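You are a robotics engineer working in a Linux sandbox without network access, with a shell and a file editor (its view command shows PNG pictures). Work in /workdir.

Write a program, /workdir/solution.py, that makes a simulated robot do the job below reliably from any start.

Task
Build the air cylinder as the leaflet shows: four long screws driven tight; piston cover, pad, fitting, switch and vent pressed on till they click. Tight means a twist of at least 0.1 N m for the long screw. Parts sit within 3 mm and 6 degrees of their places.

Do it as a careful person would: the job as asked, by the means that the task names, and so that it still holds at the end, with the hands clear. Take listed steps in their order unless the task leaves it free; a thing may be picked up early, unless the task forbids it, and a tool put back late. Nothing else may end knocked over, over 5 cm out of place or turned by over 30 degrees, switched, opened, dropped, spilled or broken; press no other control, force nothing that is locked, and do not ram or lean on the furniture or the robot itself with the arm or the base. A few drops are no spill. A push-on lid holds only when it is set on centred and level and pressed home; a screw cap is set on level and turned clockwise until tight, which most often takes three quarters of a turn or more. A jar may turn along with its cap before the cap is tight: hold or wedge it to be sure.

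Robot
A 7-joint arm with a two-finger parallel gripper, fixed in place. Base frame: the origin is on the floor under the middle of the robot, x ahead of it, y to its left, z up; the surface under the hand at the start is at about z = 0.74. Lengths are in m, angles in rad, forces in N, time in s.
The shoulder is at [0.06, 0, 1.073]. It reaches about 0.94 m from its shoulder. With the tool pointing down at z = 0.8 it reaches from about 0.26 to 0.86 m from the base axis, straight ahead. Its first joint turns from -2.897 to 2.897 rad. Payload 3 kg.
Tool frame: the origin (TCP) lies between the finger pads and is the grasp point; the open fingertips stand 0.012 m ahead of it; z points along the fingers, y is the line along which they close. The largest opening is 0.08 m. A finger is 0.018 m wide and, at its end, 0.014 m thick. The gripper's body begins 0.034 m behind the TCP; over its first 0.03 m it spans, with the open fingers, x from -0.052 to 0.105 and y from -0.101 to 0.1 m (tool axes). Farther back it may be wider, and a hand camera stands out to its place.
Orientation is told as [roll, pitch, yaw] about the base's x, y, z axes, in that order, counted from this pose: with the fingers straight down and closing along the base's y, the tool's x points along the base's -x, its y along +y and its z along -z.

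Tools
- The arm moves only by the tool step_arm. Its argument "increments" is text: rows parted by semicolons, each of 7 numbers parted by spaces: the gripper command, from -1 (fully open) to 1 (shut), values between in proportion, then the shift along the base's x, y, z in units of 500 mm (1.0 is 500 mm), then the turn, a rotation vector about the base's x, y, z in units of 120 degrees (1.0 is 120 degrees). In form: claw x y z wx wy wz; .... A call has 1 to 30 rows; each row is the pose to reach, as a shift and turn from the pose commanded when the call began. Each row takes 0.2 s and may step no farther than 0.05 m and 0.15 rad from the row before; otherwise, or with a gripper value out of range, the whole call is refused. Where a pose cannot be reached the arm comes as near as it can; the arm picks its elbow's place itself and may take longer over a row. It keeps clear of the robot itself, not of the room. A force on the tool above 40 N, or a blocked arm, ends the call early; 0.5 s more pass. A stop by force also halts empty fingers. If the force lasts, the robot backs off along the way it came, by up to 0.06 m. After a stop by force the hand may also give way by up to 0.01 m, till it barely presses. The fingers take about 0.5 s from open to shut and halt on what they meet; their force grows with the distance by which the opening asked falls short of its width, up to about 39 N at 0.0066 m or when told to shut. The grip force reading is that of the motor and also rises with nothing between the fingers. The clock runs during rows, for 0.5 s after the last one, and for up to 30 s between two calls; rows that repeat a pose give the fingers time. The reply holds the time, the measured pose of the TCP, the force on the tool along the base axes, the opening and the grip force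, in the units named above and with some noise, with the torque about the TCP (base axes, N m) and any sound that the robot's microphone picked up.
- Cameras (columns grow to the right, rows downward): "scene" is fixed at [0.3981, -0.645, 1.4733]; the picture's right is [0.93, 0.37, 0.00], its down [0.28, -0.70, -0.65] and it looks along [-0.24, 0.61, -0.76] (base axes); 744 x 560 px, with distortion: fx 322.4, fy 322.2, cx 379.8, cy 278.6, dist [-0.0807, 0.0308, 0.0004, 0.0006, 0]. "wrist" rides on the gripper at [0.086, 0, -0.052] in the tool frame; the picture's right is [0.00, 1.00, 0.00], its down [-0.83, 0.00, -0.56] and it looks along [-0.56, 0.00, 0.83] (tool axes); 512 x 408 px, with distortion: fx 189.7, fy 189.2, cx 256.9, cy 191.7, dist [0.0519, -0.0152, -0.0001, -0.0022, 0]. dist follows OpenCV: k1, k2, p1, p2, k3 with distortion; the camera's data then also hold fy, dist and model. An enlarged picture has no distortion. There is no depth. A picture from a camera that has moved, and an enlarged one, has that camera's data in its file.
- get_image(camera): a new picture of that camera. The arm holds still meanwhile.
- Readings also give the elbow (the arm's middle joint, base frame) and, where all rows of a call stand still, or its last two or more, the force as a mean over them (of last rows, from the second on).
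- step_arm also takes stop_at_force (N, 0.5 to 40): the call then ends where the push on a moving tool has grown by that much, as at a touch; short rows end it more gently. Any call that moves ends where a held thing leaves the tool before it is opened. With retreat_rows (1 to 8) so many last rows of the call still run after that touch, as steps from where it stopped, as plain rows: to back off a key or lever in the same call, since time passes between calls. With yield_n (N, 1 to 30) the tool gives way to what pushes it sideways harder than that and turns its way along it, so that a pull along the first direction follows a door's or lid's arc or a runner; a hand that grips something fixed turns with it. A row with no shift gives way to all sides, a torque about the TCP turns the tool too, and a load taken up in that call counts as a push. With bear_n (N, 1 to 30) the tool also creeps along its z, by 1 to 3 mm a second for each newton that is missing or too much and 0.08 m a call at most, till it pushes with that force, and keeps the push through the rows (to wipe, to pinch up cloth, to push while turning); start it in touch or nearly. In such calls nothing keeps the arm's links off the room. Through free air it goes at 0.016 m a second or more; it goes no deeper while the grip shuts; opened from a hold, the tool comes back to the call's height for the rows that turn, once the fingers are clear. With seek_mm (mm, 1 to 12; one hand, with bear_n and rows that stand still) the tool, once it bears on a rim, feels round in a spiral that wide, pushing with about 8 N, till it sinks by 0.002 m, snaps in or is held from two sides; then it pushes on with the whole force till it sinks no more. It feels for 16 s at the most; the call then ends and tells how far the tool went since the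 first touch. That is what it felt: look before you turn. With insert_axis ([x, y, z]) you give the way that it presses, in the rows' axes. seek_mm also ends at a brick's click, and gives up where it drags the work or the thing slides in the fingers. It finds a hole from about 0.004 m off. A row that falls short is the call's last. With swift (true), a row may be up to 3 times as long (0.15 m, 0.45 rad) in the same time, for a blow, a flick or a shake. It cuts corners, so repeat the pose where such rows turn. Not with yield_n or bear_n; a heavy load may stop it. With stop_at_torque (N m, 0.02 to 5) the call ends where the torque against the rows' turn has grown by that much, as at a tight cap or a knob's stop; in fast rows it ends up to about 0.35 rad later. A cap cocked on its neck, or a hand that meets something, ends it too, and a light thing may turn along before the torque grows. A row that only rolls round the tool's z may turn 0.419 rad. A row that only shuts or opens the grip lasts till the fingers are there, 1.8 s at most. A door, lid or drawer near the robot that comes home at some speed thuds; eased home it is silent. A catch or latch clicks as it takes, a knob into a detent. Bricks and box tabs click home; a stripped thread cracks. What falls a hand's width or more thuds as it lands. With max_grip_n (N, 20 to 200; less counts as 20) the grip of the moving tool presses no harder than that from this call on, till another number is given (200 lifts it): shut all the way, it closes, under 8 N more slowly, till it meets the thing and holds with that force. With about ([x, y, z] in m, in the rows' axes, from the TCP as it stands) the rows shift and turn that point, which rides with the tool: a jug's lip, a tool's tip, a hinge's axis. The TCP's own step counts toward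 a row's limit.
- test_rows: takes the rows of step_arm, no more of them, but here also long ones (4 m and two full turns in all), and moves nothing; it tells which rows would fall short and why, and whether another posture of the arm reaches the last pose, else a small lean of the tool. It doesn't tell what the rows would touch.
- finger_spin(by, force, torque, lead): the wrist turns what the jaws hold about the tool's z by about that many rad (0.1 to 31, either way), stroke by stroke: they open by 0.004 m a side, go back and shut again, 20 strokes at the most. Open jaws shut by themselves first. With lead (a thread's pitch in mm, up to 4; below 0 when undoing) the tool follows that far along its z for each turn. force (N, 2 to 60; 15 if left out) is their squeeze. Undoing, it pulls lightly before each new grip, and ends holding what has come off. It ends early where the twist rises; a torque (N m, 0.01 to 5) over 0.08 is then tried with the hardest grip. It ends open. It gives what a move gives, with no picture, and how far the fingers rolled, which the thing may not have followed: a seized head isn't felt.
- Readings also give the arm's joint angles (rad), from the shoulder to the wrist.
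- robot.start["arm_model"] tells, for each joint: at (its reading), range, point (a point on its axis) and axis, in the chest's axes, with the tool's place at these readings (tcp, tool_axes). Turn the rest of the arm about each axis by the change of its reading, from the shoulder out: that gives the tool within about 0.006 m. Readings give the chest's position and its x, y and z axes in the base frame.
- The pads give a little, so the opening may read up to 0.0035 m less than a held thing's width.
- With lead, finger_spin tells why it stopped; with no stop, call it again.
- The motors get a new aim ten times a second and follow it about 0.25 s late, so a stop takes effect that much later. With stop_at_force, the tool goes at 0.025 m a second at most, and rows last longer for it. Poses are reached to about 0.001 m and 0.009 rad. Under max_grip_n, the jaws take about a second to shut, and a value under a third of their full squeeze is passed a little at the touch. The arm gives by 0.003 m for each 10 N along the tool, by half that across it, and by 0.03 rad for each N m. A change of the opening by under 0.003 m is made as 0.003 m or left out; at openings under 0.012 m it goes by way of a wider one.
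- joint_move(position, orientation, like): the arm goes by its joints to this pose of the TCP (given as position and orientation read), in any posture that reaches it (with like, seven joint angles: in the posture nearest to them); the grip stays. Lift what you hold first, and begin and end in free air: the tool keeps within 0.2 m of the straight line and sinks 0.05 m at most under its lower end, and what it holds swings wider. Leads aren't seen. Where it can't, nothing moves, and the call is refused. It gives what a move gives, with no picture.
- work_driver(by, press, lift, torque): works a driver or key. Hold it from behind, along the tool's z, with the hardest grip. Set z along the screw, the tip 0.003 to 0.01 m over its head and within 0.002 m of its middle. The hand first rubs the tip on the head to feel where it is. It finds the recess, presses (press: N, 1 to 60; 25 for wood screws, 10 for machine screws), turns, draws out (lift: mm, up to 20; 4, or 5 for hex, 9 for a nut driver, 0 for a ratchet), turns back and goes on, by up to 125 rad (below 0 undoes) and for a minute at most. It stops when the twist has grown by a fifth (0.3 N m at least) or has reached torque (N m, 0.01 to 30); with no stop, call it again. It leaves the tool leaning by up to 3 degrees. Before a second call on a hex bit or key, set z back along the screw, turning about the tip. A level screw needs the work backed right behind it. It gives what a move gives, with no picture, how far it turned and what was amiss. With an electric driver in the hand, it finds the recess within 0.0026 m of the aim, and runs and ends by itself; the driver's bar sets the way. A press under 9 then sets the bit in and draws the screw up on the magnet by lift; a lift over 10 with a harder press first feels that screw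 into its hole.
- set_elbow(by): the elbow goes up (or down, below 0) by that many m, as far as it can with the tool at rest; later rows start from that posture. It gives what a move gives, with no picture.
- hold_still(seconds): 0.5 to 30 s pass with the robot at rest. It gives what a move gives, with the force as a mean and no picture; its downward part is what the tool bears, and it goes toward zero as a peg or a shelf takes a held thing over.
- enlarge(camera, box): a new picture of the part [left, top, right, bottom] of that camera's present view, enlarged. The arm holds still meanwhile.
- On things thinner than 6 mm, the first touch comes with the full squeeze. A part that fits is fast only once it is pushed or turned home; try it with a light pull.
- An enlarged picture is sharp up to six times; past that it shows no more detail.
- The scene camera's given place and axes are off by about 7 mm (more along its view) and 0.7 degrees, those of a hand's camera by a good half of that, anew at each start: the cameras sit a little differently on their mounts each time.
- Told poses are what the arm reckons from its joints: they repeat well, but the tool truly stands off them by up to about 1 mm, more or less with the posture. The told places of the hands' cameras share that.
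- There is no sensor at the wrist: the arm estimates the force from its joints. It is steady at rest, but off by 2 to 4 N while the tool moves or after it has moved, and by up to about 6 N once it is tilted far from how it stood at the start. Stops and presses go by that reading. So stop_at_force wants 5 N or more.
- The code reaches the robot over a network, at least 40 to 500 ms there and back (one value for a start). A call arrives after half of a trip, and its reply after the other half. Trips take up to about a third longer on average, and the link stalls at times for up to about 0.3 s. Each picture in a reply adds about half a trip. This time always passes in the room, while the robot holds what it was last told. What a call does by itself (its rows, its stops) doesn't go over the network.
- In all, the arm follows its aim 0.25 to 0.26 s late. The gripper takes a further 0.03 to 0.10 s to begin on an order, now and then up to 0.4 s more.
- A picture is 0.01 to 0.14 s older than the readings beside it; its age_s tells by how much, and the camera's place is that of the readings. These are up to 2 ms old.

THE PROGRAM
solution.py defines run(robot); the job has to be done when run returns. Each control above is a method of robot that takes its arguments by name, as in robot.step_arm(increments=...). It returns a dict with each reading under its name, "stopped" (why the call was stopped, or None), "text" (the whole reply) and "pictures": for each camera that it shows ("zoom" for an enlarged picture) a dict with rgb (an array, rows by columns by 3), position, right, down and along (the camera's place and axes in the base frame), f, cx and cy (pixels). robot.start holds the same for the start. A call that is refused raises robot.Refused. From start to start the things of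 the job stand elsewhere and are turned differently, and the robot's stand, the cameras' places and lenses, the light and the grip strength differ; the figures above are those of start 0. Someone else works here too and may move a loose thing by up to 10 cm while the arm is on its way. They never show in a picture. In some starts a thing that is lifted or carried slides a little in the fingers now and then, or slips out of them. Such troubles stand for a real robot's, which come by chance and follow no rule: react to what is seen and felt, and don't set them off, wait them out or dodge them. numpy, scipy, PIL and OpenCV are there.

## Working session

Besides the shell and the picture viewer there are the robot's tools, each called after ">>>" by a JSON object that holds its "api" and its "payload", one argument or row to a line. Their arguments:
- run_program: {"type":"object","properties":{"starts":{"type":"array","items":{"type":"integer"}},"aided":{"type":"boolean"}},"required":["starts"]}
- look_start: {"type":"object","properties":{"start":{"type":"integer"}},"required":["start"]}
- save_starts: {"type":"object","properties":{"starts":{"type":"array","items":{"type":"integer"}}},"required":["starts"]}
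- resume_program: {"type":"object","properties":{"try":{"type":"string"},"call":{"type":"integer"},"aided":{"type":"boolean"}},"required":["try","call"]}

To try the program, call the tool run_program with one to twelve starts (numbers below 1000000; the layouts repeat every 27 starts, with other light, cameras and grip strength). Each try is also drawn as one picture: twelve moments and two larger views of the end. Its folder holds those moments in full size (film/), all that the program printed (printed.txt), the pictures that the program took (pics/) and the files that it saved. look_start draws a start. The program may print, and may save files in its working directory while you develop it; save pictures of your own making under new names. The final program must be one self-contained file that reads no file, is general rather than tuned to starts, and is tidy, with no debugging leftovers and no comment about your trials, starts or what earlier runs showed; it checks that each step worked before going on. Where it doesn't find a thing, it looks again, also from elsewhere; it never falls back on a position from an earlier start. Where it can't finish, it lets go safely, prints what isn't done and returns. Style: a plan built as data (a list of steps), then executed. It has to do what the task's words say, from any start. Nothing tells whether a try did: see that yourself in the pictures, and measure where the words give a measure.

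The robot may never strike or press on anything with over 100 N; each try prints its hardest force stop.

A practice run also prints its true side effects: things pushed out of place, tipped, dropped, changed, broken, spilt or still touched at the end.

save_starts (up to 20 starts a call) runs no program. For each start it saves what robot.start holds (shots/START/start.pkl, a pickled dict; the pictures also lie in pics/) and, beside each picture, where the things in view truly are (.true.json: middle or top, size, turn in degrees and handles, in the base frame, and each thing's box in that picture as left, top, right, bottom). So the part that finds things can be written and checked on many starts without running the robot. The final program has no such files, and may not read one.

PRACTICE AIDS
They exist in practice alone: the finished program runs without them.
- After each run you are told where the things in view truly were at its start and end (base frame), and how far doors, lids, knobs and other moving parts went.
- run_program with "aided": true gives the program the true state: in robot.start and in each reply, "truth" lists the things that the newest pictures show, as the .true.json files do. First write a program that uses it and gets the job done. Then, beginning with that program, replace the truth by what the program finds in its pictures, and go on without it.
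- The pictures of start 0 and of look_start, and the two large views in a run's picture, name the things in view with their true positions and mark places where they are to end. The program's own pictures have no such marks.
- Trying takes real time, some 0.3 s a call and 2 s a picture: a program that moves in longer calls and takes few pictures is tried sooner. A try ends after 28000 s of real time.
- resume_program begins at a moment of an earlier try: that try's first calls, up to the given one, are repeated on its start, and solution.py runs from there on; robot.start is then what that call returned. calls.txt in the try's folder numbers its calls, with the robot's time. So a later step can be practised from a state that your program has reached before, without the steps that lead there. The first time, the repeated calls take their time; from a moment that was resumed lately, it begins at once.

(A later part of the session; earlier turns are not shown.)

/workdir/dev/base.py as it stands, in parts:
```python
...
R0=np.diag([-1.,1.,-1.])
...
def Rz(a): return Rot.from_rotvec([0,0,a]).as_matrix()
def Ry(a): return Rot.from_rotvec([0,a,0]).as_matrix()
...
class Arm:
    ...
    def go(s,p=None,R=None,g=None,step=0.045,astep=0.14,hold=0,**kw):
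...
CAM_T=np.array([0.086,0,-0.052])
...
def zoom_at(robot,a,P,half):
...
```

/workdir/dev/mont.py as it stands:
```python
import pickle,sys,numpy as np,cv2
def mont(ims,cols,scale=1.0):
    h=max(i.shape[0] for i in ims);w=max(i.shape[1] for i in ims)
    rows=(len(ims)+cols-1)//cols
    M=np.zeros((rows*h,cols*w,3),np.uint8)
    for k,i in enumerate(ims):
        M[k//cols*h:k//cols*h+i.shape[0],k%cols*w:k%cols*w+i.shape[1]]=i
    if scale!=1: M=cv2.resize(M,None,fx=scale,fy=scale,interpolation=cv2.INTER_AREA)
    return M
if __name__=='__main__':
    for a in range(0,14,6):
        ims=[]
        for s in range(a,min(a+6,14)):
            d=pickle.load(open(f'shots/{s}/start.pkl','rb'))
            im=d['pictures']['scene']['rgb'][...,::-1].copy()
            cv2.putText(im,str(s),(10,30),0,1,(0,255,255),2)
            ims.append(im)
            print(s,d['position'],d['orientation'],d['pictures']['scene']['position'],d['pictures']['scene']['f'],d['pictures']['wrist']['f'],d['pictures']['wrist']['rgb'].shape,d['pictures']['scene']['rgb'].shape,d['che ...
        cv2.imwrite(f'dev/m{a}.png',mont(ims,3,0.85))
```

>>> {"api": "run_program", "payload": {
  "starts": [2,3,7,11,14,22],
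  "aided": true
}}

```text
start 2: the program ran to its end; ended at 12 s after 7 calls; force stops 0; side effects: none; picture: runs/009_start2/film.png
truly, at the start (base frame, m): piston rod middle [0.214, 0.53, 0.753], turned 119.0 degrees; piston seal middle [0.417, 0.365, 0.744], turned -125.0 degrees; magnet ring middle [0.198, 0.614, 0.744], turned 63.0 degrees; piston seal middle [0.521, 0.525, 0.744], turned 136.0 degrees; return spring middle [0.323, 0.717, 0.76], turned -81.0 degrees; bumper ring middle [0.263, 0.442, 0.744], turned 12.0 degrees; barrel gasket middle [0.355, 0.414, 0.758], turned -47.0 degrees; cylinder barrel middle [0.482, 0.244, 0.79], turned 93.0 degrees; front cap middle [0.607, 0.084, 0.752], turned 136.0 degrees; rod bush middle [0.615, 0.44, 0.751], turned -30.0 degrees; wiper ring middle [0.811, -0.045, 0.744], turned 118.0 degrees; piston cover middle [0.139, 0.511, 0.744], turned -136.0 degrees; stopper pad middle [0.715, 0.307, 0.751], turned 137.0 degrees; air fitting middle [0.305, 0.524, 0.748], turned -39.0 degrees; vent filter middle [0.54, 0.648, 0.748], turned -15.0 degrees; piston switch middle [0.42, 0.526, 0.775], turned -42.0 degrees
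truly, at the end (base frame, m): piston rod middle [0.214, 0.53, 0.753], turned 119.0 degrees; piston seal middle [0.417, 0.365, 0.744], turned -125.0 degrees; magnet ring middle [0.198, 0.614, 0.744], turned 63.0 degrees; piston seal middle [0.521, 0.525, 0.744], turned 136.0 degrees; return spring middle [0.323, 0.717, 0.76], turned -81.0 degrees; bumper ring middle [0.263, 0.442, 0.744], turned 12.0 degrees; barrel gasket middle [0.355, 0.414, 0.758], turned -47.0 degrees; cylinder barrel middle [0.482, 0.244, 0.79], turned 93.0 degrees; front cap middle [0.607, 0.084, 0.752], turned 136.0 degrees; rod bush middle [0.615, 0.44, 0.751], turned -30.0 degrees; wiper ring middle [0.811, -0.045, 0.744], turned 118.0 degrees; piston cover middle [0.139, 0.511, 0.744], turned -136.0 degrees; stopper pad middle [0.715, 0.307, 0.751], turned 137.0 degrees; air fitting middle [0.305, 0.524, 0.748], turned -39.0 degrees; vent filter middle [0.54, 0.648, 0.748], turned -15.0 degrees; piston switch middle [0.42, 0.526, 0.775], turned -42.0 degrees

start 3: the program ran to its end; ended at 10 s after 7 calls; force stops 0; side effects: none; picture: runs/009_start3/film.png
truly, at the start (base frame, m): piston rod middle [0.748, 0.532, 0.754], turned -82.0 degrees; piston seal middle [0.627, 0.514, 0.744], turned -2.0 degrees; magnet ring middle [0.531, 0.14, 0.744], turned 76.0 degrees; piston seal middle [0.598, 0.341, 0.744], turned -105.0 degrees; return spring middle [0.531, 0.293, 0.76], turned -104.0 degrees; bumper ring middle [0.411, 0.35, 0.744], turned 113.0 degrees; barrel gasket middle [0.469, 0.231, 0.758], turned -56.0 degrees; cylinder barrel middle [0.614, 0.045, 0.79], turned -176.0 degrees; front cap middle [0.735, -0.075, 0.753], turned -148.0 degrees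; rod bush middle [0.932, -0.165, 0.751], turned -6.0 degrees; piston cover middle [0.308, 0.321, 0.744], turned -21.0 degrees; stopper pad middle [0.837, -0.202, 0.751], turned 142.0 degrees; air fitting middle [0.274, 0.499, 0.748], turned -143.0 degrees; vent filter middle [0.36, 0.477, 0.748], turned -91.0 degrees; piston switch middle [0.499, 0.361, 0.775], turned -55.0 degrees; long screw middle [0.792, -0.01, 0.815], turned -44.0 degrees
truly, at the end (base frame, m): piston rod middle [0.748, 0.532, 0.754], turned -82.0 degrees; piston seal middle [0.627, 0.514, 0.744], turned -2.0 degrees; magnet ring middle [0.531, 0.14, 0.744], turned 76.0 degrees; piston seal middle [0.598, 0.341, 0.744], turned -105.0 degrees; return spring middle [0.531, 0.293, 0.76], turned -104.0 degrees; bumper ring middle [0.411, 0.35, 0.744], turned 113.0 degrees; barrel gasket middle [0.469, 0.231, 0.758], turned -56.0 degrees; cylinder barrel middle [0.614, 0.045, 0.79], turned -176.0 degrees; front cap middle [0.735, -0.075, 0.753], turned -148.0 degrees; rod bush middle [0.932, -0.165, 0.751], turned -6.0 degrees; piston cover middle [0.308, 0.321, 0.744], turned -21.0 degrees; stopper pad middle [0.837, -0.202, 0.751], turned 142.0 degrees; air fitting middle [0.274, 0.499, 0.748], turned -143.0 degrees; vent filter middle [0.36, 0.477, 0.748], turned -91.0 degrees; piston switch middle [0.499, 0.361, 0.775], turned -55.0 degrees; long screw middle [0.792, -0.01, 0.815], turned -44.0 degrees

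start 7: the program ran to its end; ended at 9 s after 7 calls; force stops 0; side effects: none; picture: runs/009_start7/film.png
truly, at the start (base frame, m): piston rod middle [0.577, 0.189, 0.818], turned 105.0 degrees; piston seal middle [0.599, -0.022, 0.744], turned -167.0 degrees; magnet ring middle [0.52, -0.217, 0.744], turned 9.0 degrees; piston seal middle [0.863, 0.259, 0.744], turned -128.0 degrees; return spring middle [0.788, 0.17, 0.76], turned 109.0 degrees; bumper ring middle [0.572, 0.088, 0.744], turned 107.0 degrees; barrel gasket middle [0.516, -0.005, 0.758], turned -75.0 degrees; cylinder barrel middle [0.596, -0.637, 0.79], turned -92.0 degrees; front cap middle [0.641, -0.312, 0.756], turned 156.0 degrees; rod bush middle [0.484, -0.637, 0.751], turned -90.0 degrees; wiper ring middle [0.773, -0.294, 0.744], turned 6.0 degrees; piston cover middle [0.521, 0.259, 0.744], turned -77.0 degrees; stopper pad middle [0.507, -0.469, 0.751], turned 46.0 degrees; air fitting middle [0.539, -0.095, 0.748], turned 127.0 degrees; vent filter middle [0.643, -0.031, 0.748], turned -5.0 degrees; piston switch middle [0.699, -0.006, 0.775], turned -92.0 degrees
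truly, at the end (base frame, m): piston rod middle [0.577, 0.189, 0.818], turned 105.0 degrees; piston seal middle [0.599, -0.022, 0.744], turned -167.0 degrees; magnet ring middle [0.52, -0.217, 0.744], turned 9.0 degrees; bumper ring middle [0.572, 0.088, 0.744], turned 107.0 degrees; barrel gasket middle [0.516, -0.005, 0.758], turned -75.0 degrees; cylinder barrel middle [0.596, -0.637, 0.79], turned -92.0 degrees; front cap middle [0.641, -0.312, 0.756], turned 156.0 degrees; rod bush middle [0.484, -0.637, 0.751], turned -90.0 degrees; wiper ring middle [0.773, -0.294, 0.744], turned 6.0 degrees; piston cover middle [0.521, 0.259, 0.744], turned -77.0 degrees; stopper pad middle [0.507, -0.469, 0.751], turned 46.0 degrees; air fitting middle [0.539, -0.095, 0.748], turned 127.0 degrees; vent filter middle [0.643, -0.031, 0.748], turned -5.0 degrees; piston switch middle [0.699, -0.006, 0.775], turned -92.0 degrees; long screw middle [0.631, -0.448, 0.815], turned -92.0 degrees; long screw middle [0.629, -0.488, 0.815], turned -92.0 degrees

start 11: the program ran to its end; ended at 10 s after 7 calls; force stops 0; side effects: none; picture: runs/009_start11/film.png
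truly, at the start (base frame, m): piston rod middle [0.103, 0.802, 0.818], turned -97.0 degrees; piston seal middle [-0.006, 0.666, 0.744], turned -165.0 degrees; magnet ring middle [0.223, 0.366, 0.744], turned -50.0 degrees; piston seal middle [0.129, 0.636, 0.744], turned 170.0 degrees; return spring middle [0.36, 0.651, 0.76], turned -117.0 degrees; bumper ring middle [0.037, 0.577, 0.744], turned 119.0 degrees; barrel gasket middle [0.201, 0.526, 0.758], turned -16.0 degrees; cylinder barrel middle [0.386, 0.575, 0.79], turned -145.0 degrees; front cap middle [0.365, 0.322, 0.752], turned 75.0 degrees; rod bush middle [0.28, 0.391, 0.751], turned 71.0 degrees; wiper ring middle [0.465, 0.165, 0.744], turned -60.0 degrees; piston cover middle [0.296, 0.756, 0.744], turned -128.0 degrees; stopper pad middle [0.762, 0.127, 0.751], turned -74.0 degrees; air fitting middle [0.118, 0.61, 0.75], turned 169.0 degrees; vent filter middle [0.48, 0.47, 0.748], turned -133.0 degrees; piston switch middle [0.279, 0.603, 0.775], turned -54.0 degrees
truly, at the end (base frame, m): piston rod middle [0.103, 0.802, 0.818], turned -97.0 degrees; piston seal middle [-0.006, 0.666, 0.744], turned -165.0 degrees; magnet ring middle [0.223, 0.366, 0.744], turned -50.0 degrees; piston seal middle [0.129, 0.636, 0.744], turned 170.0 degrees; return spring middle [0.36, 0.651, 0.76], turned -117.0 degrees; bumper ring middle [0.037, 0.577, 0.744], turned 119.0 degrees; barrel gasket middle [0.201, 0.526, 0.758], turned -16.0 degrees; cylinder barrel middle [0.386, 0.575, 0.79], turned -145.0 degrees; front cap middle [0.365, 0.322, 0.752], turned 75.0 degrees; rod bush middle [0.28, 0.391, 0.751], turned 71.0 degrees; wiper ring middle [0.465, 0.165, 0.744], turned -60.0 degrees; piston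 cover middle [0.296, 0.756, 0.744], turned -128.0 degrees; stopper pad middle [0.762, 0.127, 0.751], turned -74.0 degrees; air fitting middle [0.118, 0.61, 0.75], turned 169.0 degrees; vent filter middle [0.48, 0.47, 0.748], turned -133.0 degrees; piston switch middle [0.279, 0.603, 0.775], turned -54.0 degrees

start 14: the program ran to its end; ended at 11 s after 7 calls; force stops 0; side effects: none; picture: runs/009_start14/film.png
truly, at the start (base frame, m): piston rod middle [0.203, 0.438, 0.826], turned 27.0 degrees; piston seal middle [0.463, 0.239, 0.744], turned 120.0 degrees; magnet ring middle [0.399, 0.206, 0.744], turned -163.0 degrees; piston seal middle [0.524, 0.49, 0.744], turned -46.0 degrees; return spring middle [0.469, 0.567, 0.76], turned -111.0 degrees; bumper ring middle [0.407, 0.403, 0.744], turned 55.0 degrees; barrel gasket middle [0.306, 0.362, 0.758], turned -45.0 degrees; cylinder barrel middle [0.568, 0.433, 0.79], turned 25.0 degrees; front cap middle [0.6, 0.232, 0.756], turned -104.0 degrees; rod bush middle [0.807, -0.041, 0.751], turned 119.0 degrees; wiper ring middle [0.664, 0.346, 0.744], turned -120.0 degrees; piston cover middle [0.215, 0.437, 0.744], turned -128.0 degrees; stopper pad middle [0.794, -0.11, 0.751], turned -160.0 degrees; air fitting middle [0.385, 0.32, 0.748], turned 32.0 degrees; vent filter middle [0.358, 0.239, 0.748], turned -95.0 degrees; piston switch middle [0.356, 0.496, 0.775], turned -34.0 degrees
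truly, at the end (base frame, m): piston rod middle [0.203, 0.438, 0.826], turned 27.0 degrees; piston seal middle [0.463, 0.239, 0.744], turned 120.0 degrees; magnet ring middle [0.399, 0.206, 0.744], turned -163.0 degrees; piston seal middle [0.524, 0.49, 0.744], turned -46.0 degrees; return spring middle [0.469, 0.567, 0.76], turned -111.0 degrees; bumper ring middle [0.407, 0.403, 0.744], turned 55.0 degrees; barrel gasket middle [0.306, 0.362, 0.758], turned -45.0 degrees; cylinder barrel middle [0.568, 0.433, 0.79], turned 25.0 degrees; front cap middle [0.6, 0.232, 0.756], turned -104.0 degrees; rod bush middle [0.807, -0.041, 0.751], turned 119.0 degrees; wiper ring middle [0.664, 0.346, 0.744], turned -120.0 degrees; piston cover middle [0.215, 0.437, 0.744], turned -128.0 degrees; stopper pad middle [0.794, -0.11, 0.751], turned -160.0 degrees; air fitting middle [0.385, 0.32, 0.748], turned 32.0 degrees; vent filter middle [0.358, 0.239, 0.748], turned -95.0 degrees; piston switch middle [0.356, 0.496, 0.775], turned -34.0 degrees

start 22: the program ran to its end; ended at 10 s after 7 calls; force stops 0; side effects: none; picture: runs/009_start22/film.png
truly, at the start (base frame, m): piston rod middle [0.472, 0.421, 0.753], turned 52.0 degrees; piston seal middle [0.522, 0.072, 0.744], turned -66.0 degrees; magnet ring middle [0.638, 0.408, 0.744], turned 121.0 degrees; piston seal middle [0.144, 0.534, 0.744], turned 127.0 degrees; return spring middle [0.242, 0.518, 0.76], turned -37.0 degrees; bumper ring middle [0.515, 0.164, 0.744], turned 20.0 degrees; barrel gasket middle [0.445, 0.218, 0.758], turned -32.0 degrees; cylinder barrel middle [0.701, 0.33, 0.79], turned 115.0 degrees; front cap middle [0.585, 0.118, 0.753], turned 123.0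 degrees; rod bush middle [0.725, 0.171, 0.751], turned -159.0 degrees; wiper ring middle [0.647, -0.03, 0.744], turned 56.0 degrees; piston cover middle [0.396, 0.643, 0.744], turned -66.0 degrees; stopper pad middle [0.932, -0.115, 0.751], turned -152.0 degrees; air fitting middle [0.164, 0.561, 0.748], turned 93.0 degrees; vent filter middle [0.618, 0.371, 0.748], turned -127.0 degrees; piston switch middle [0.419, 0.379, 0.775], turned -57.0 degrees
truly, at the end (base frame, m): piston rod middle [0.472, 0.421, 0.753], turned 52.0 degrees; piston seal middle [0.522, 0.072, 0.744], turned -66.0 degrees; magnet ring middle [0.638, 0.408, 0.744], turned 121.0 degrees; piston seal middle [0.144, 0.534, 0.744], turned 127.0 degrees; return spring middle [0.242, 0.518, 0.76], turned -37.0 degrees; bumper ring middle [0.515, 0.164, 0.744], turned 20.0 degrees; barrel gasket middle [0.445, 0.218, 0.758], turned -32.0 degrees; cylinder barrel middle [0.701, 0.33, 0.79], turned 115.0 degrees; front cap middle [0.585, 0.118, 0.753], turned 123.0 degrees; rod bush middle [0.725, 0.171, 0.751], turned -159.0 degrees; wiper ring middle [0.647, -0.03, 0.744], turned 56.0 degrees; piston cover middle [0.396, 0.643, 0.744], turned -66.0 degrees; stopper pad middle [0.932, -0.115, 0.751], turned -152.0 degrees; air fitting middle [0.164, 0.561, 0.748], turned 93.0 degrees; vent filter middle [0.618, 0.371, 0.748], turned -127.0 degrees; piston switch middle [0.419, 0.379, 0.775], turned -57.0 degrees
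```

```bash
cd /workdir; cat > dev/sv.py <<'E'
import pickle,sys,cv2,numpy as np,glob
sys.path.insert(0,'dev')
from mont import mont
ims=[]
for f in sorted(glob.glob('runs/*/sv.pkl')):
    d=pickle.load(open(f,'rb'))
    for k in (1,0,2):
        im=d['views'][k]['rgb'][::-1,::-1,::-1].copy(); cv2.putText(im,f.split('/')[1],(5,20),0,0.7,(0,255,255),2); ims.append(im)
cv2.imwrite('dev/show.png',mont(ims[:9],3)); cv2.imwrite('dev/show2.png',mont(ims[9:18],3))
E
python3 dev/sv.py
```

```text
(no output)
```

View /workdir/dev/show.png

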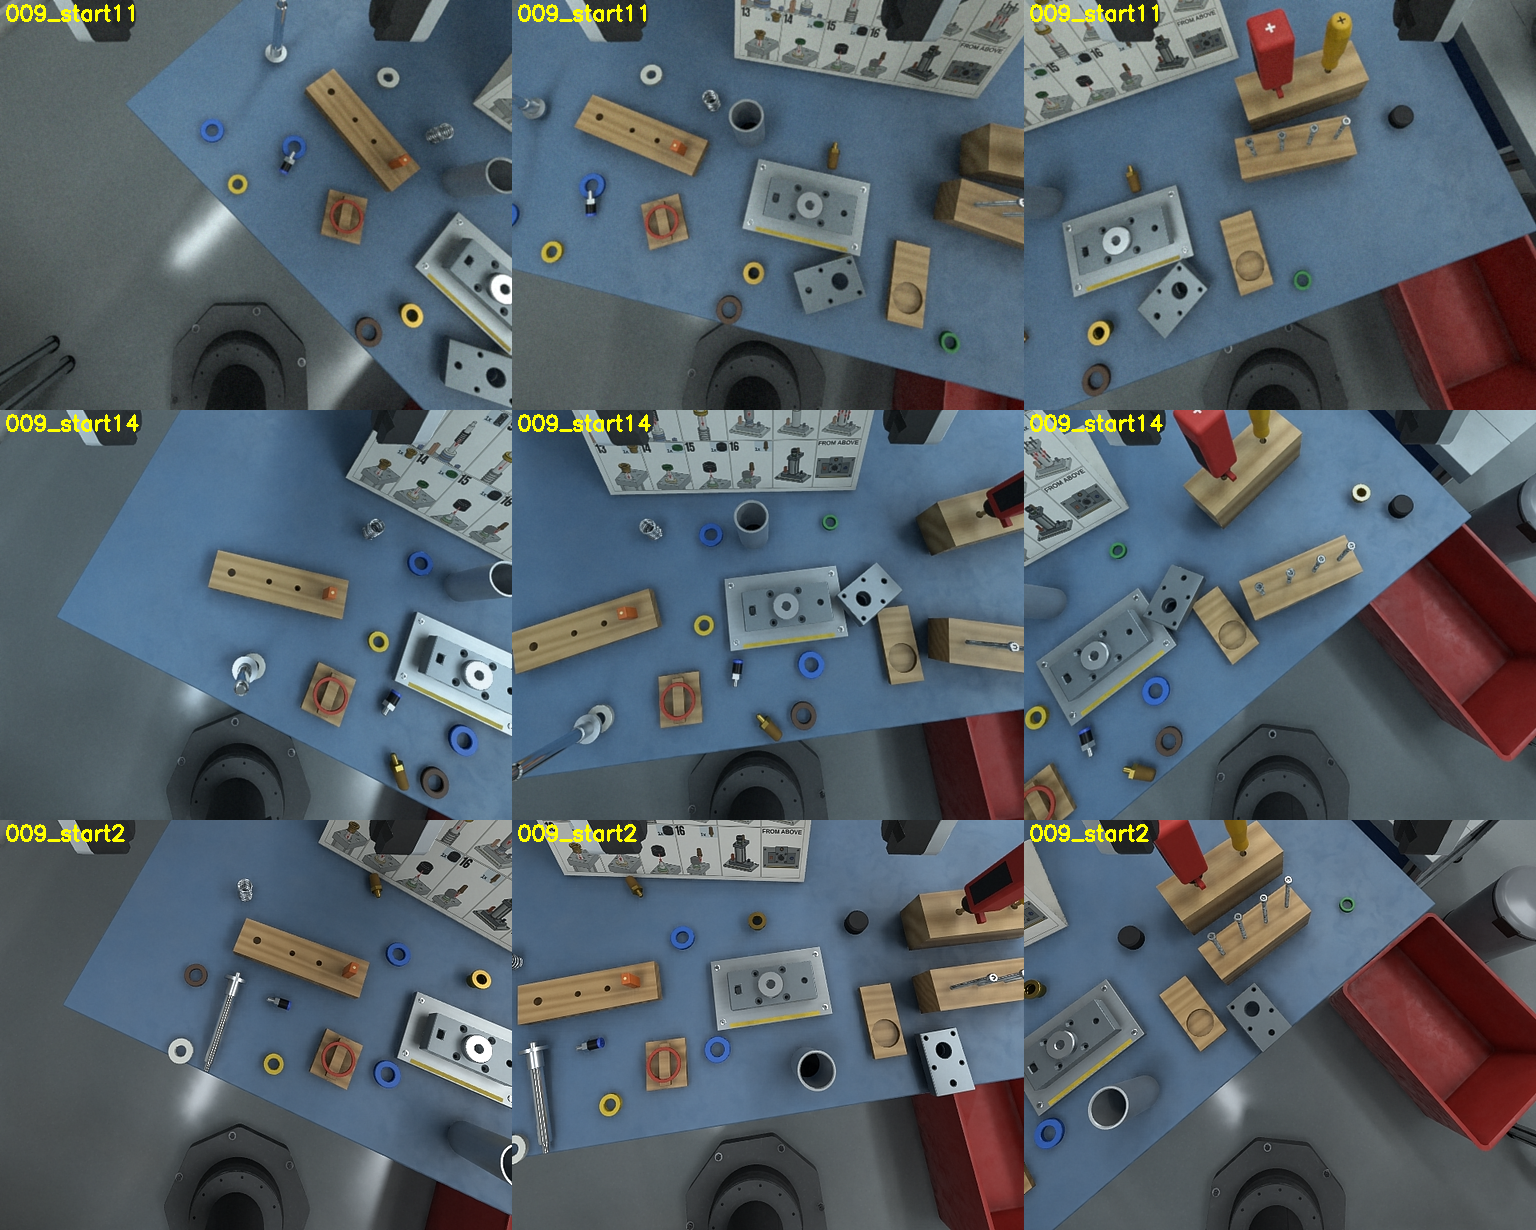

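View /workdir/dev/show2.png

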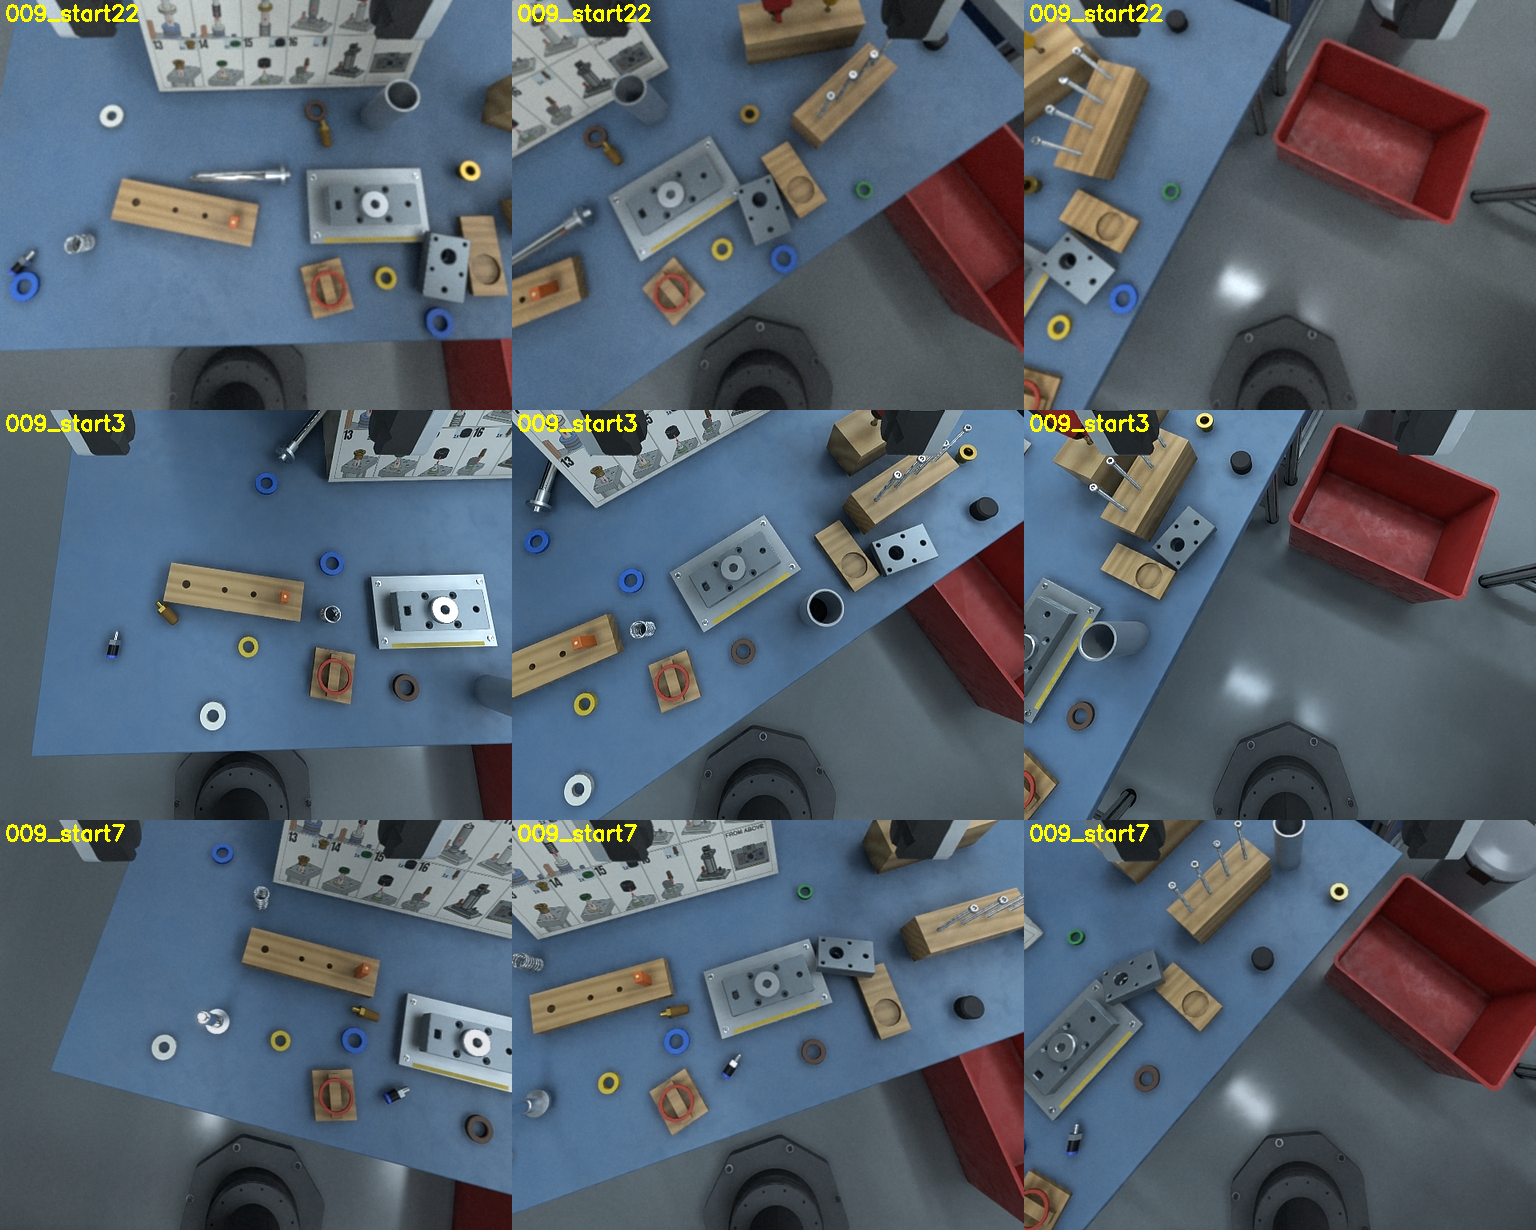

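```bash
cd /workdir
cat > dev/e1.py <<'E'
def run(robot):
    a=Arm(robot)
    out={}
    a.go([0.47,0.02,1.1])
    F=np.array([0.469,0.353,0.77]); yaw=0.78
    a.go(F+[0,0,0.33],Rz(yaw)@R0)
    def at(name,p,R,P,half):
        a.go(p,R,hold=1)
        out[name]=zoom_at(robot,a,P,half); out[name]['q']=a.last['joint angles']
    for h in (0.19,0.10):
        for dy in (0,-1.57,1.57,2.6)[:4 if h>0.15 else 1]:
            at(f'f{h}_{dy}',F+[0,0,h],Rz(yaw+dy*0.5)@R0,F,0.075) if abs(dy)>2 else None
            at(f'f{h}_{dy}',F+[0,0,h],Rz(yaw+dy)@R0,F,0.075)
        a.go(F+[0,0,0.19],Rz(yaw+1.0)@R0)
    at('low',F+[0,0,0.05],Rz(yaw)@R0,F,0.05)
    at('tp',F+[0,0,0.19],Rz(yaw)@Ry(0.5)@R0,F,0.075)
    at('tm',F+Rz(yaw)@[-0.12,0,0.16],Rz(yaw)@Ry(-0.4)@R0,F,0.075)
    at('hi',F+[0,0,0.33],Rz(yaw)@R0,F,0.075)
    r=robot.enlarge(camera='wrist',box=[206,235,306,315]); print(r.keys())
    def two(name,P,half,d=0.15,yaws=(0,),tilts=(0.35,-0.15),up=0.0):
        a.go([a.p[0],a.p[1],1.05])
        for k,t in enumerate(tilts):
            R=Rz(yaw+yaws[0])@Ry(t)@R0
            al=R@np.array([-np.sin(0.45),0,np.cos(0.45)])
            p=np.array(P)-al*d-R@CAM_T
            if k==0: a.go([p[0],p[1],1.05],R)
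            at(f'{name}{k}',p,R,P,half)
    two('seal',[0.6,0.322,0.744],0.022,d=0.24)
    two('cap',[0.485,0.201,0.753],0.055,d=0.2)
    two('pad',[0.577,0.051,0.751],0.022,d=0.24)
    two('bush',[0.672,-0.024,0.751],0.022,d=0.26,yaws=(0.0,))
    two('wiper',[0.719,0.3,0.744],0.022,d=0.36,yaws=(-0.3,),tilts=(0.1,))
    two('cover',[0.362,0.628,0.744],0.022,d=0.26)
    two('bumper',[0.35,0.72,0.744],0.022,d=0.26,tilts=(0.2,))
    pickle.dump(out,open('close.pkl','wb'))
E
cat dev/base.py dev/e1.py > solution.py
```

```text
(no output)
```

>>> {"api": "run_program", "payload": {
  "starts": [4]
}}

```text
start 4: the program ran to its end; ended at 79 s after 63 calls; force stops 0; side effects: none; picture: runs/010_start4/film.png
truly, at the start (base frame, m): piston rod middle [0.427, 0.562, 0.818], turned 165.0 degrees; piston seal middle [0.6, 0.322, 0.744], turned 70.0 degrees; magnet ring middle [0.231, 0.431, 0.744], turned -41.0 degrees; piston seal middle [0.327, 0.818, 0.744], turned 50.0 degrees; return spring middle [0.067, 0.602, 0.76], turned -47.0 degrees; bumper ring middle [0.35, 0.72, 0.744], turned 15.0 degrees; barrel gasket middle [0.338, 0.429, 0.758], turned -22.0 degrees; cylinder barrel middle [0.642, 0.386, 0.79], turned 56.0 degrees; front cap middle [0.485, 0.201, 0.753], turned 88.0 degrees; rod bush middle [0.672, -0.024, 0.751], turned 115.0 degrees; piston cover middle [0.362, 0.628, 0.744], turned 48.0 degrees; stopper pad middle [0.577, 0.051, 0.751], turned -125.0 degrees; air fitting middle [0.521, 0.455, 0.748], turned 3.0 degrees; vent filter middle [0.188, 0.537, 0.748], turned 11.0 degrees; piston switch middle [0.301, 0.524, 0.775], turned -53.0 degrees; long screw middle [0.629, 0.141, 0.815], turned -45.0 degrees
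truly, at the end (base frame, m): piston rod middle [0.427, 0.562, 0.818], turned 165.0 degrees; piston seal middle [0.6, 0.322, 0.744], turned 70.0 degrees; magnet ring middle [0.231, 0.431, 0.744], turned -41.0 degrees; piston seal middle [0.327, 0.818, 0.744], turned 50.0 degrees; bumper ring middle [0.35, 0.72, 0.744], turned 15.0 degrees; barrel gasket middle [0.338, 0.429, 0.758], turned -22.0 degrees; cylinder barrel middle [0.642, 0.386, 0.79], turned 56.0 degrees; front cap middle [0.485, 0.201, 0.753], turned 88.0 degrees; rod bush middle [0.672, -0.024, 0.751], turned 115.0 degrees; piston cover middle [0.362, 0.628, 0.744], turned 48.0 degrees; stopper pad middle [0.577, 0.051, 0.751], turned -125.0 degrees; air fitting middle [0.521, 0.455, 0.748], turned 3.0 degrees; vent filter middle [0.188, 0.537, 0.748], turned 11.0 degrees; piston switch middle [0.301, 0.524, 0.775], turned -53.0 degrees; long screw middle [0.629, 0.141, 0.815], turned -45.0 degrees; long screw middle [0.658, 0.113, 0.815], turned -45.0 degrees
dict_keys(['stopped', 'text', '5.15 times; it has an f, cx and cy of its own', 'pictures'])
```

```bash
cd /workdir; python3 - <<'E'
import pickle,glob,numpy as np,cv2,sys
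sys.path.insert(0,'dev')
from mont import mont
d=pickle.load(open(sorted(glob.glob('runs/*'))[-1]+'/close.pkl','rb'))
ims=[]
for k,z in d.items():
    Rc=np.stack([z['right'],z['down'],z['along']],1)
    print(k,z['f'],np.round(z['R'].T@(z['position']-z['tcp']),4),np.round(z['R'].T@z['along'],4),z['q'])
    im=z['rgb'][::-1,::-1,::-1].copy(); cv2.putText(im,k,(5,30),0,1,(0,255,255),2); ims.append(im)
cv2.imwrite('dev/show.png',mont(ims,6,0.55))
E
```

```text
f0.19_0 679.3 [ 0.0863 -0.0005 -0.0525] [-5.610e-01 -6.000e-04  8.277e-01] [0.377, 0.126, 0.337, 2.229, -0.054, 0.794, -0.035]
f0.19_-1.57 684.2 [ 0.0854 -0.0006 -0.0518] [-5.622e-01 -7.000e-04  8.270e-01] [0.475, 0.124, 0.239, 2.225, -0.038, 0.796, 1.525]
f0.19_1.57 679.3 [ 0.0874  0.0006 -0.0516] [-5.632e-01  3.000e-04  8.264e-01] [0.267, 0.136, 0.449, 2.222, -0.084, 0.799, -1.58]
f0.19_2.6 679.3 [ 0.0862  0.001  -0.0518] [-5.631e-01 -4.000e-04  8.264e-01] [0.19, 0.141, 0.529, 2.222, -0.099, 0.801, -2.599]
f0.1_0 480.2 [ 0.0866 -0.0007 -0.0519] [-5.603e-01 -1.000e-04  8.282e-01] [0.442, 0.309, 0.264, 2.255, -0.14, 0.597, 0.026]
low 545.8 [ 0.0863 -0.0008 -0.0521] [-5.620e-01 -2.000e-04  8.272e-01] [0.485, 0.422, 0.211, 2.246, -0.183, 0.494, 0.061]
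tp 763.1 [ 0.0864 -0.001  -0.0519] [-5.605e-01  6.000e-04  8.281e-01] [0.501, 0.405, 0.251, 1.777, -0.11, 1.47, 0.014]
tm 763.3 [ 0.0865 -0.0008 -0.0522] [-5.597e-01 -2.000e-04  8.286e-01] [0.646, -0.188, 0.134, 2.876, 0.447, 0.058, -0.435]
hi 996.3 [ 0.0867 -0.0006 -0.0519] [-0.5607 -0.0009  0.8279] [0.393, -0.047, 0.316, 2.046, 0.012, 1.14, -0.077]
seal0 1145.3 [ 0.0863 -0.0005 -0.0514] [-0.5615 -0.      0.8275] [0.415, 0.775, 0.22, 1.318, -0.213, 1.415, -0.112]
seal1 1132.7 [ 0.0867 -0.001  -0.0522] [-0.5618  0.      0.8273] [0.22, 0.312, 0.293, 2.19, -0.099, 0.51, -0.204]
cap0 740.5 [ 0.0868 -0.0002 -0.0516] [-5.615e-01  1.000e-04  8.275e-01] [0.218, 0.37, 0.29, 2.091, -0.227, 1.047, -0.126]
cap1 736.6 [ 0.0864 -0.0005 -0.0521] [-5.608e-01  2.000e-04  8.280e-01] [0.072, 0.049, 0.356, 2.655, 0.126, 0.302, -0.469]
pad0 1132.7 [ 0.0866 -0.0008 -0.0521] [-5.614e-01  8.000e-04  8.275e-01] [-0.023, 0.377, 0.237, 1.962, -0.302, 1.133, -0.398]
pad1 1145.3 [ 0.0866 -0.0005 -0.0521] [-0.5603 -0.001   0.8282] [-0.248, 0.054, 0.279, 2.512, 0.194, 0.478, -0.923]
bush0 1132.7 [ 0.0865 -0.0006 -0.0517] [-0.5615  0.0009  0.8275] [-0.131, 0.586, 0.244, 1.576, -0.37, 1.293, -0.529]
bush1 1144.6 [ 0.0866 -0.0007 -0.0519] [-5.607e-01  1.000e-04  8.279e-01] [-0.49, 0.257, 0.365, 2.187, 0.054, 0.621, -0.962]
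wiper0 1146.1 [ 0.0865 -0.0007 -0.0522] [-5.609e-01 -4.000e-04  8.278e-01] [0.042, 0.565, 0.503, 1.443, -0.274, 1.302, 0.096]
cover0 1135.0 [ 0.0865 -0.0011 -0.0522] [-5.611e-01  5.000e-04  8.279e-01] [0.74, 0.979, 0.518, 0.99, -0.314, 1.564, 0.421]
cover1 1135.0 [ 0.0868 -0.0007 -0.052 ] [-5.609e-01 -2.000e-04  8.279e-01] [0.548, 0.408, 0.55, 2.051, -0.449, 0.602, 0.649]
bumper0 1136.2 [ 0.0868 -0.0005 -0.0523] [-5.612e-01 -6.000e-04  8.278e-01] [0.813, 1.002, 0.562, 0.974, -0.408, 1.405, 0.52]
```

View /workdir/dev/show.png

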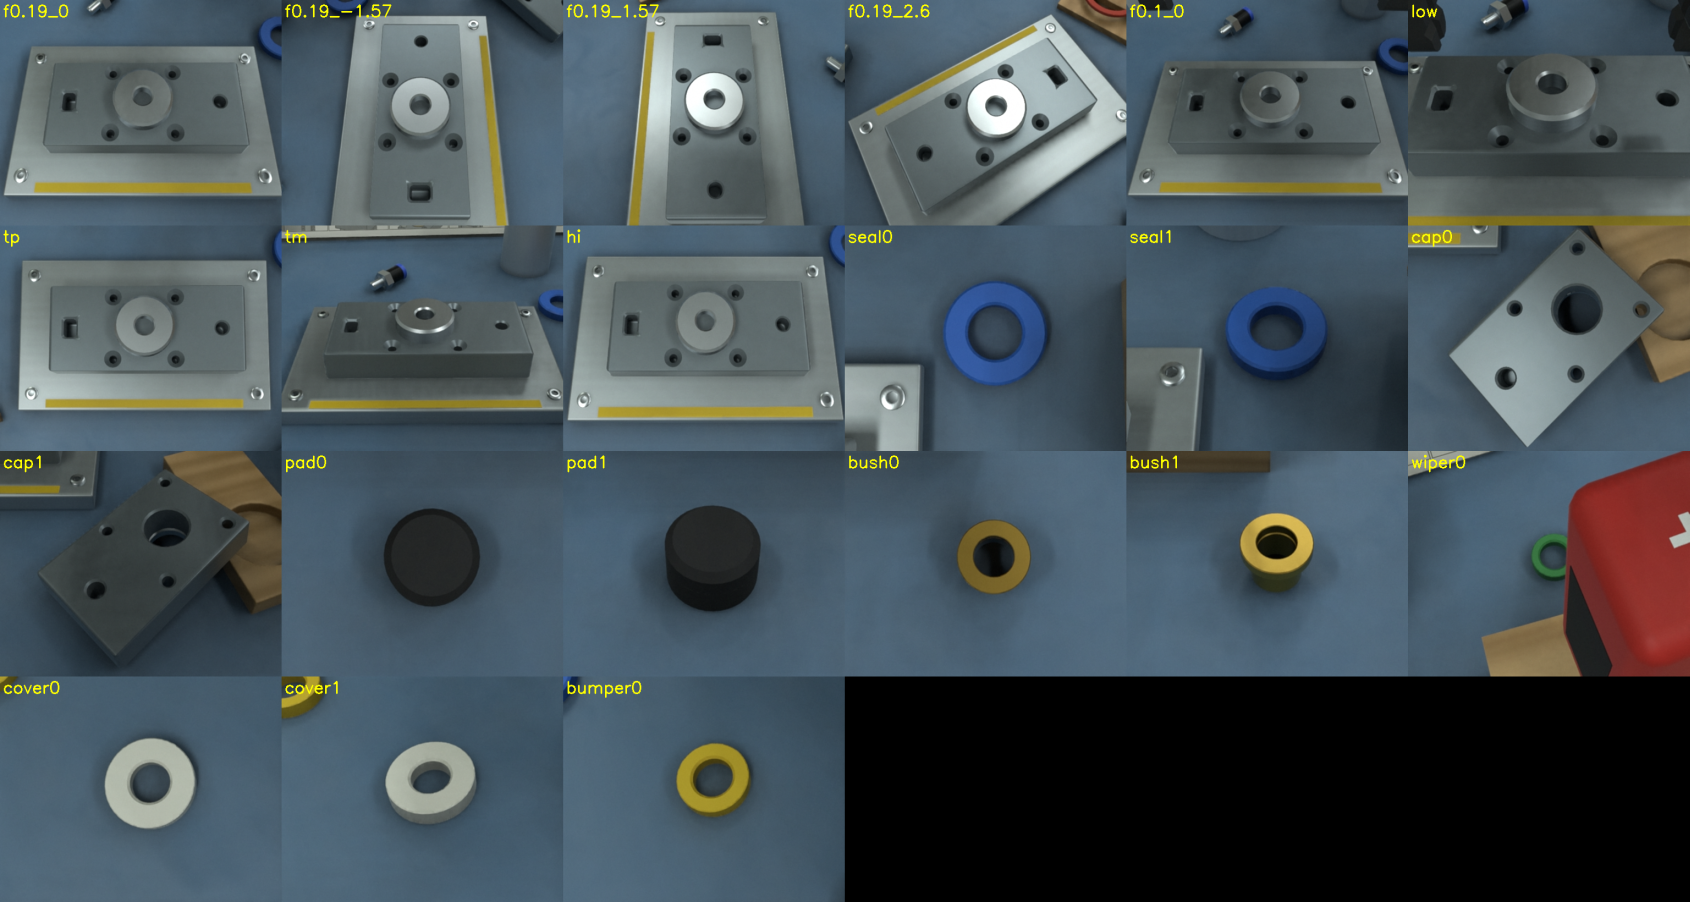

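```bash
cd /workdir; cat > dev/rect.py <<'E'
import pickle,glob,numpy as np,cv2,sys
sys.path.insert(0,'dev')
from mont import mont
def rect(z,O,ex,ey,half,res):
    Rc=np.stack([z['right'],z['down'],z['along']],1)
    K=np.array([[z['f'],0,z['cx']],[0,z['f'],z['cy']],[0,0,1]])
    nx,ny=int(2*half[0]/res),int(2*half[1]/res)
    H=K@Rc.T@np.stack([ex*res,-ey*res,O-ex*half[0]+ey*half[1]-z['position']],1)
    im=cv2.warpPerspective(z['rgb'],H,(nx,ny),flags=cv2.INTER_CUBIC|cv2.WARP_INVERSE_MAP)[...,::-1].copy()
    for i in np.arange(-20,21)*0.01:
        for j in np.arange(-20,21)*0.01:
            cv2.circle(im,(int(round((half[0]+i)/res)),int(round((half[1]-j)/res))),2 if i==0 or j==0 else 1,(0,0,255),-1)
    return im
if __name__=='__main__':
    d=pickle.load(open('runs/010_start4/close.pkl','rb'))
    y=0.78; ex=np.array([np.sin(y),-np.cos(y),0]); ey=np.array([np.cos(y),np.sin(y),0])
    ims=[rect(d[k],np.array([0.469,0.353,0.77]),ex,ey,(0.095,0.065),0.00025) for k in ('tp','f0.19_2.6','f0.19_-1.57','f0.19_1.57')]
    cv2.imwrite('dev/show.png',mont(ims,2))
E
python3 dev/rect.py
```

```text
(no output)
```

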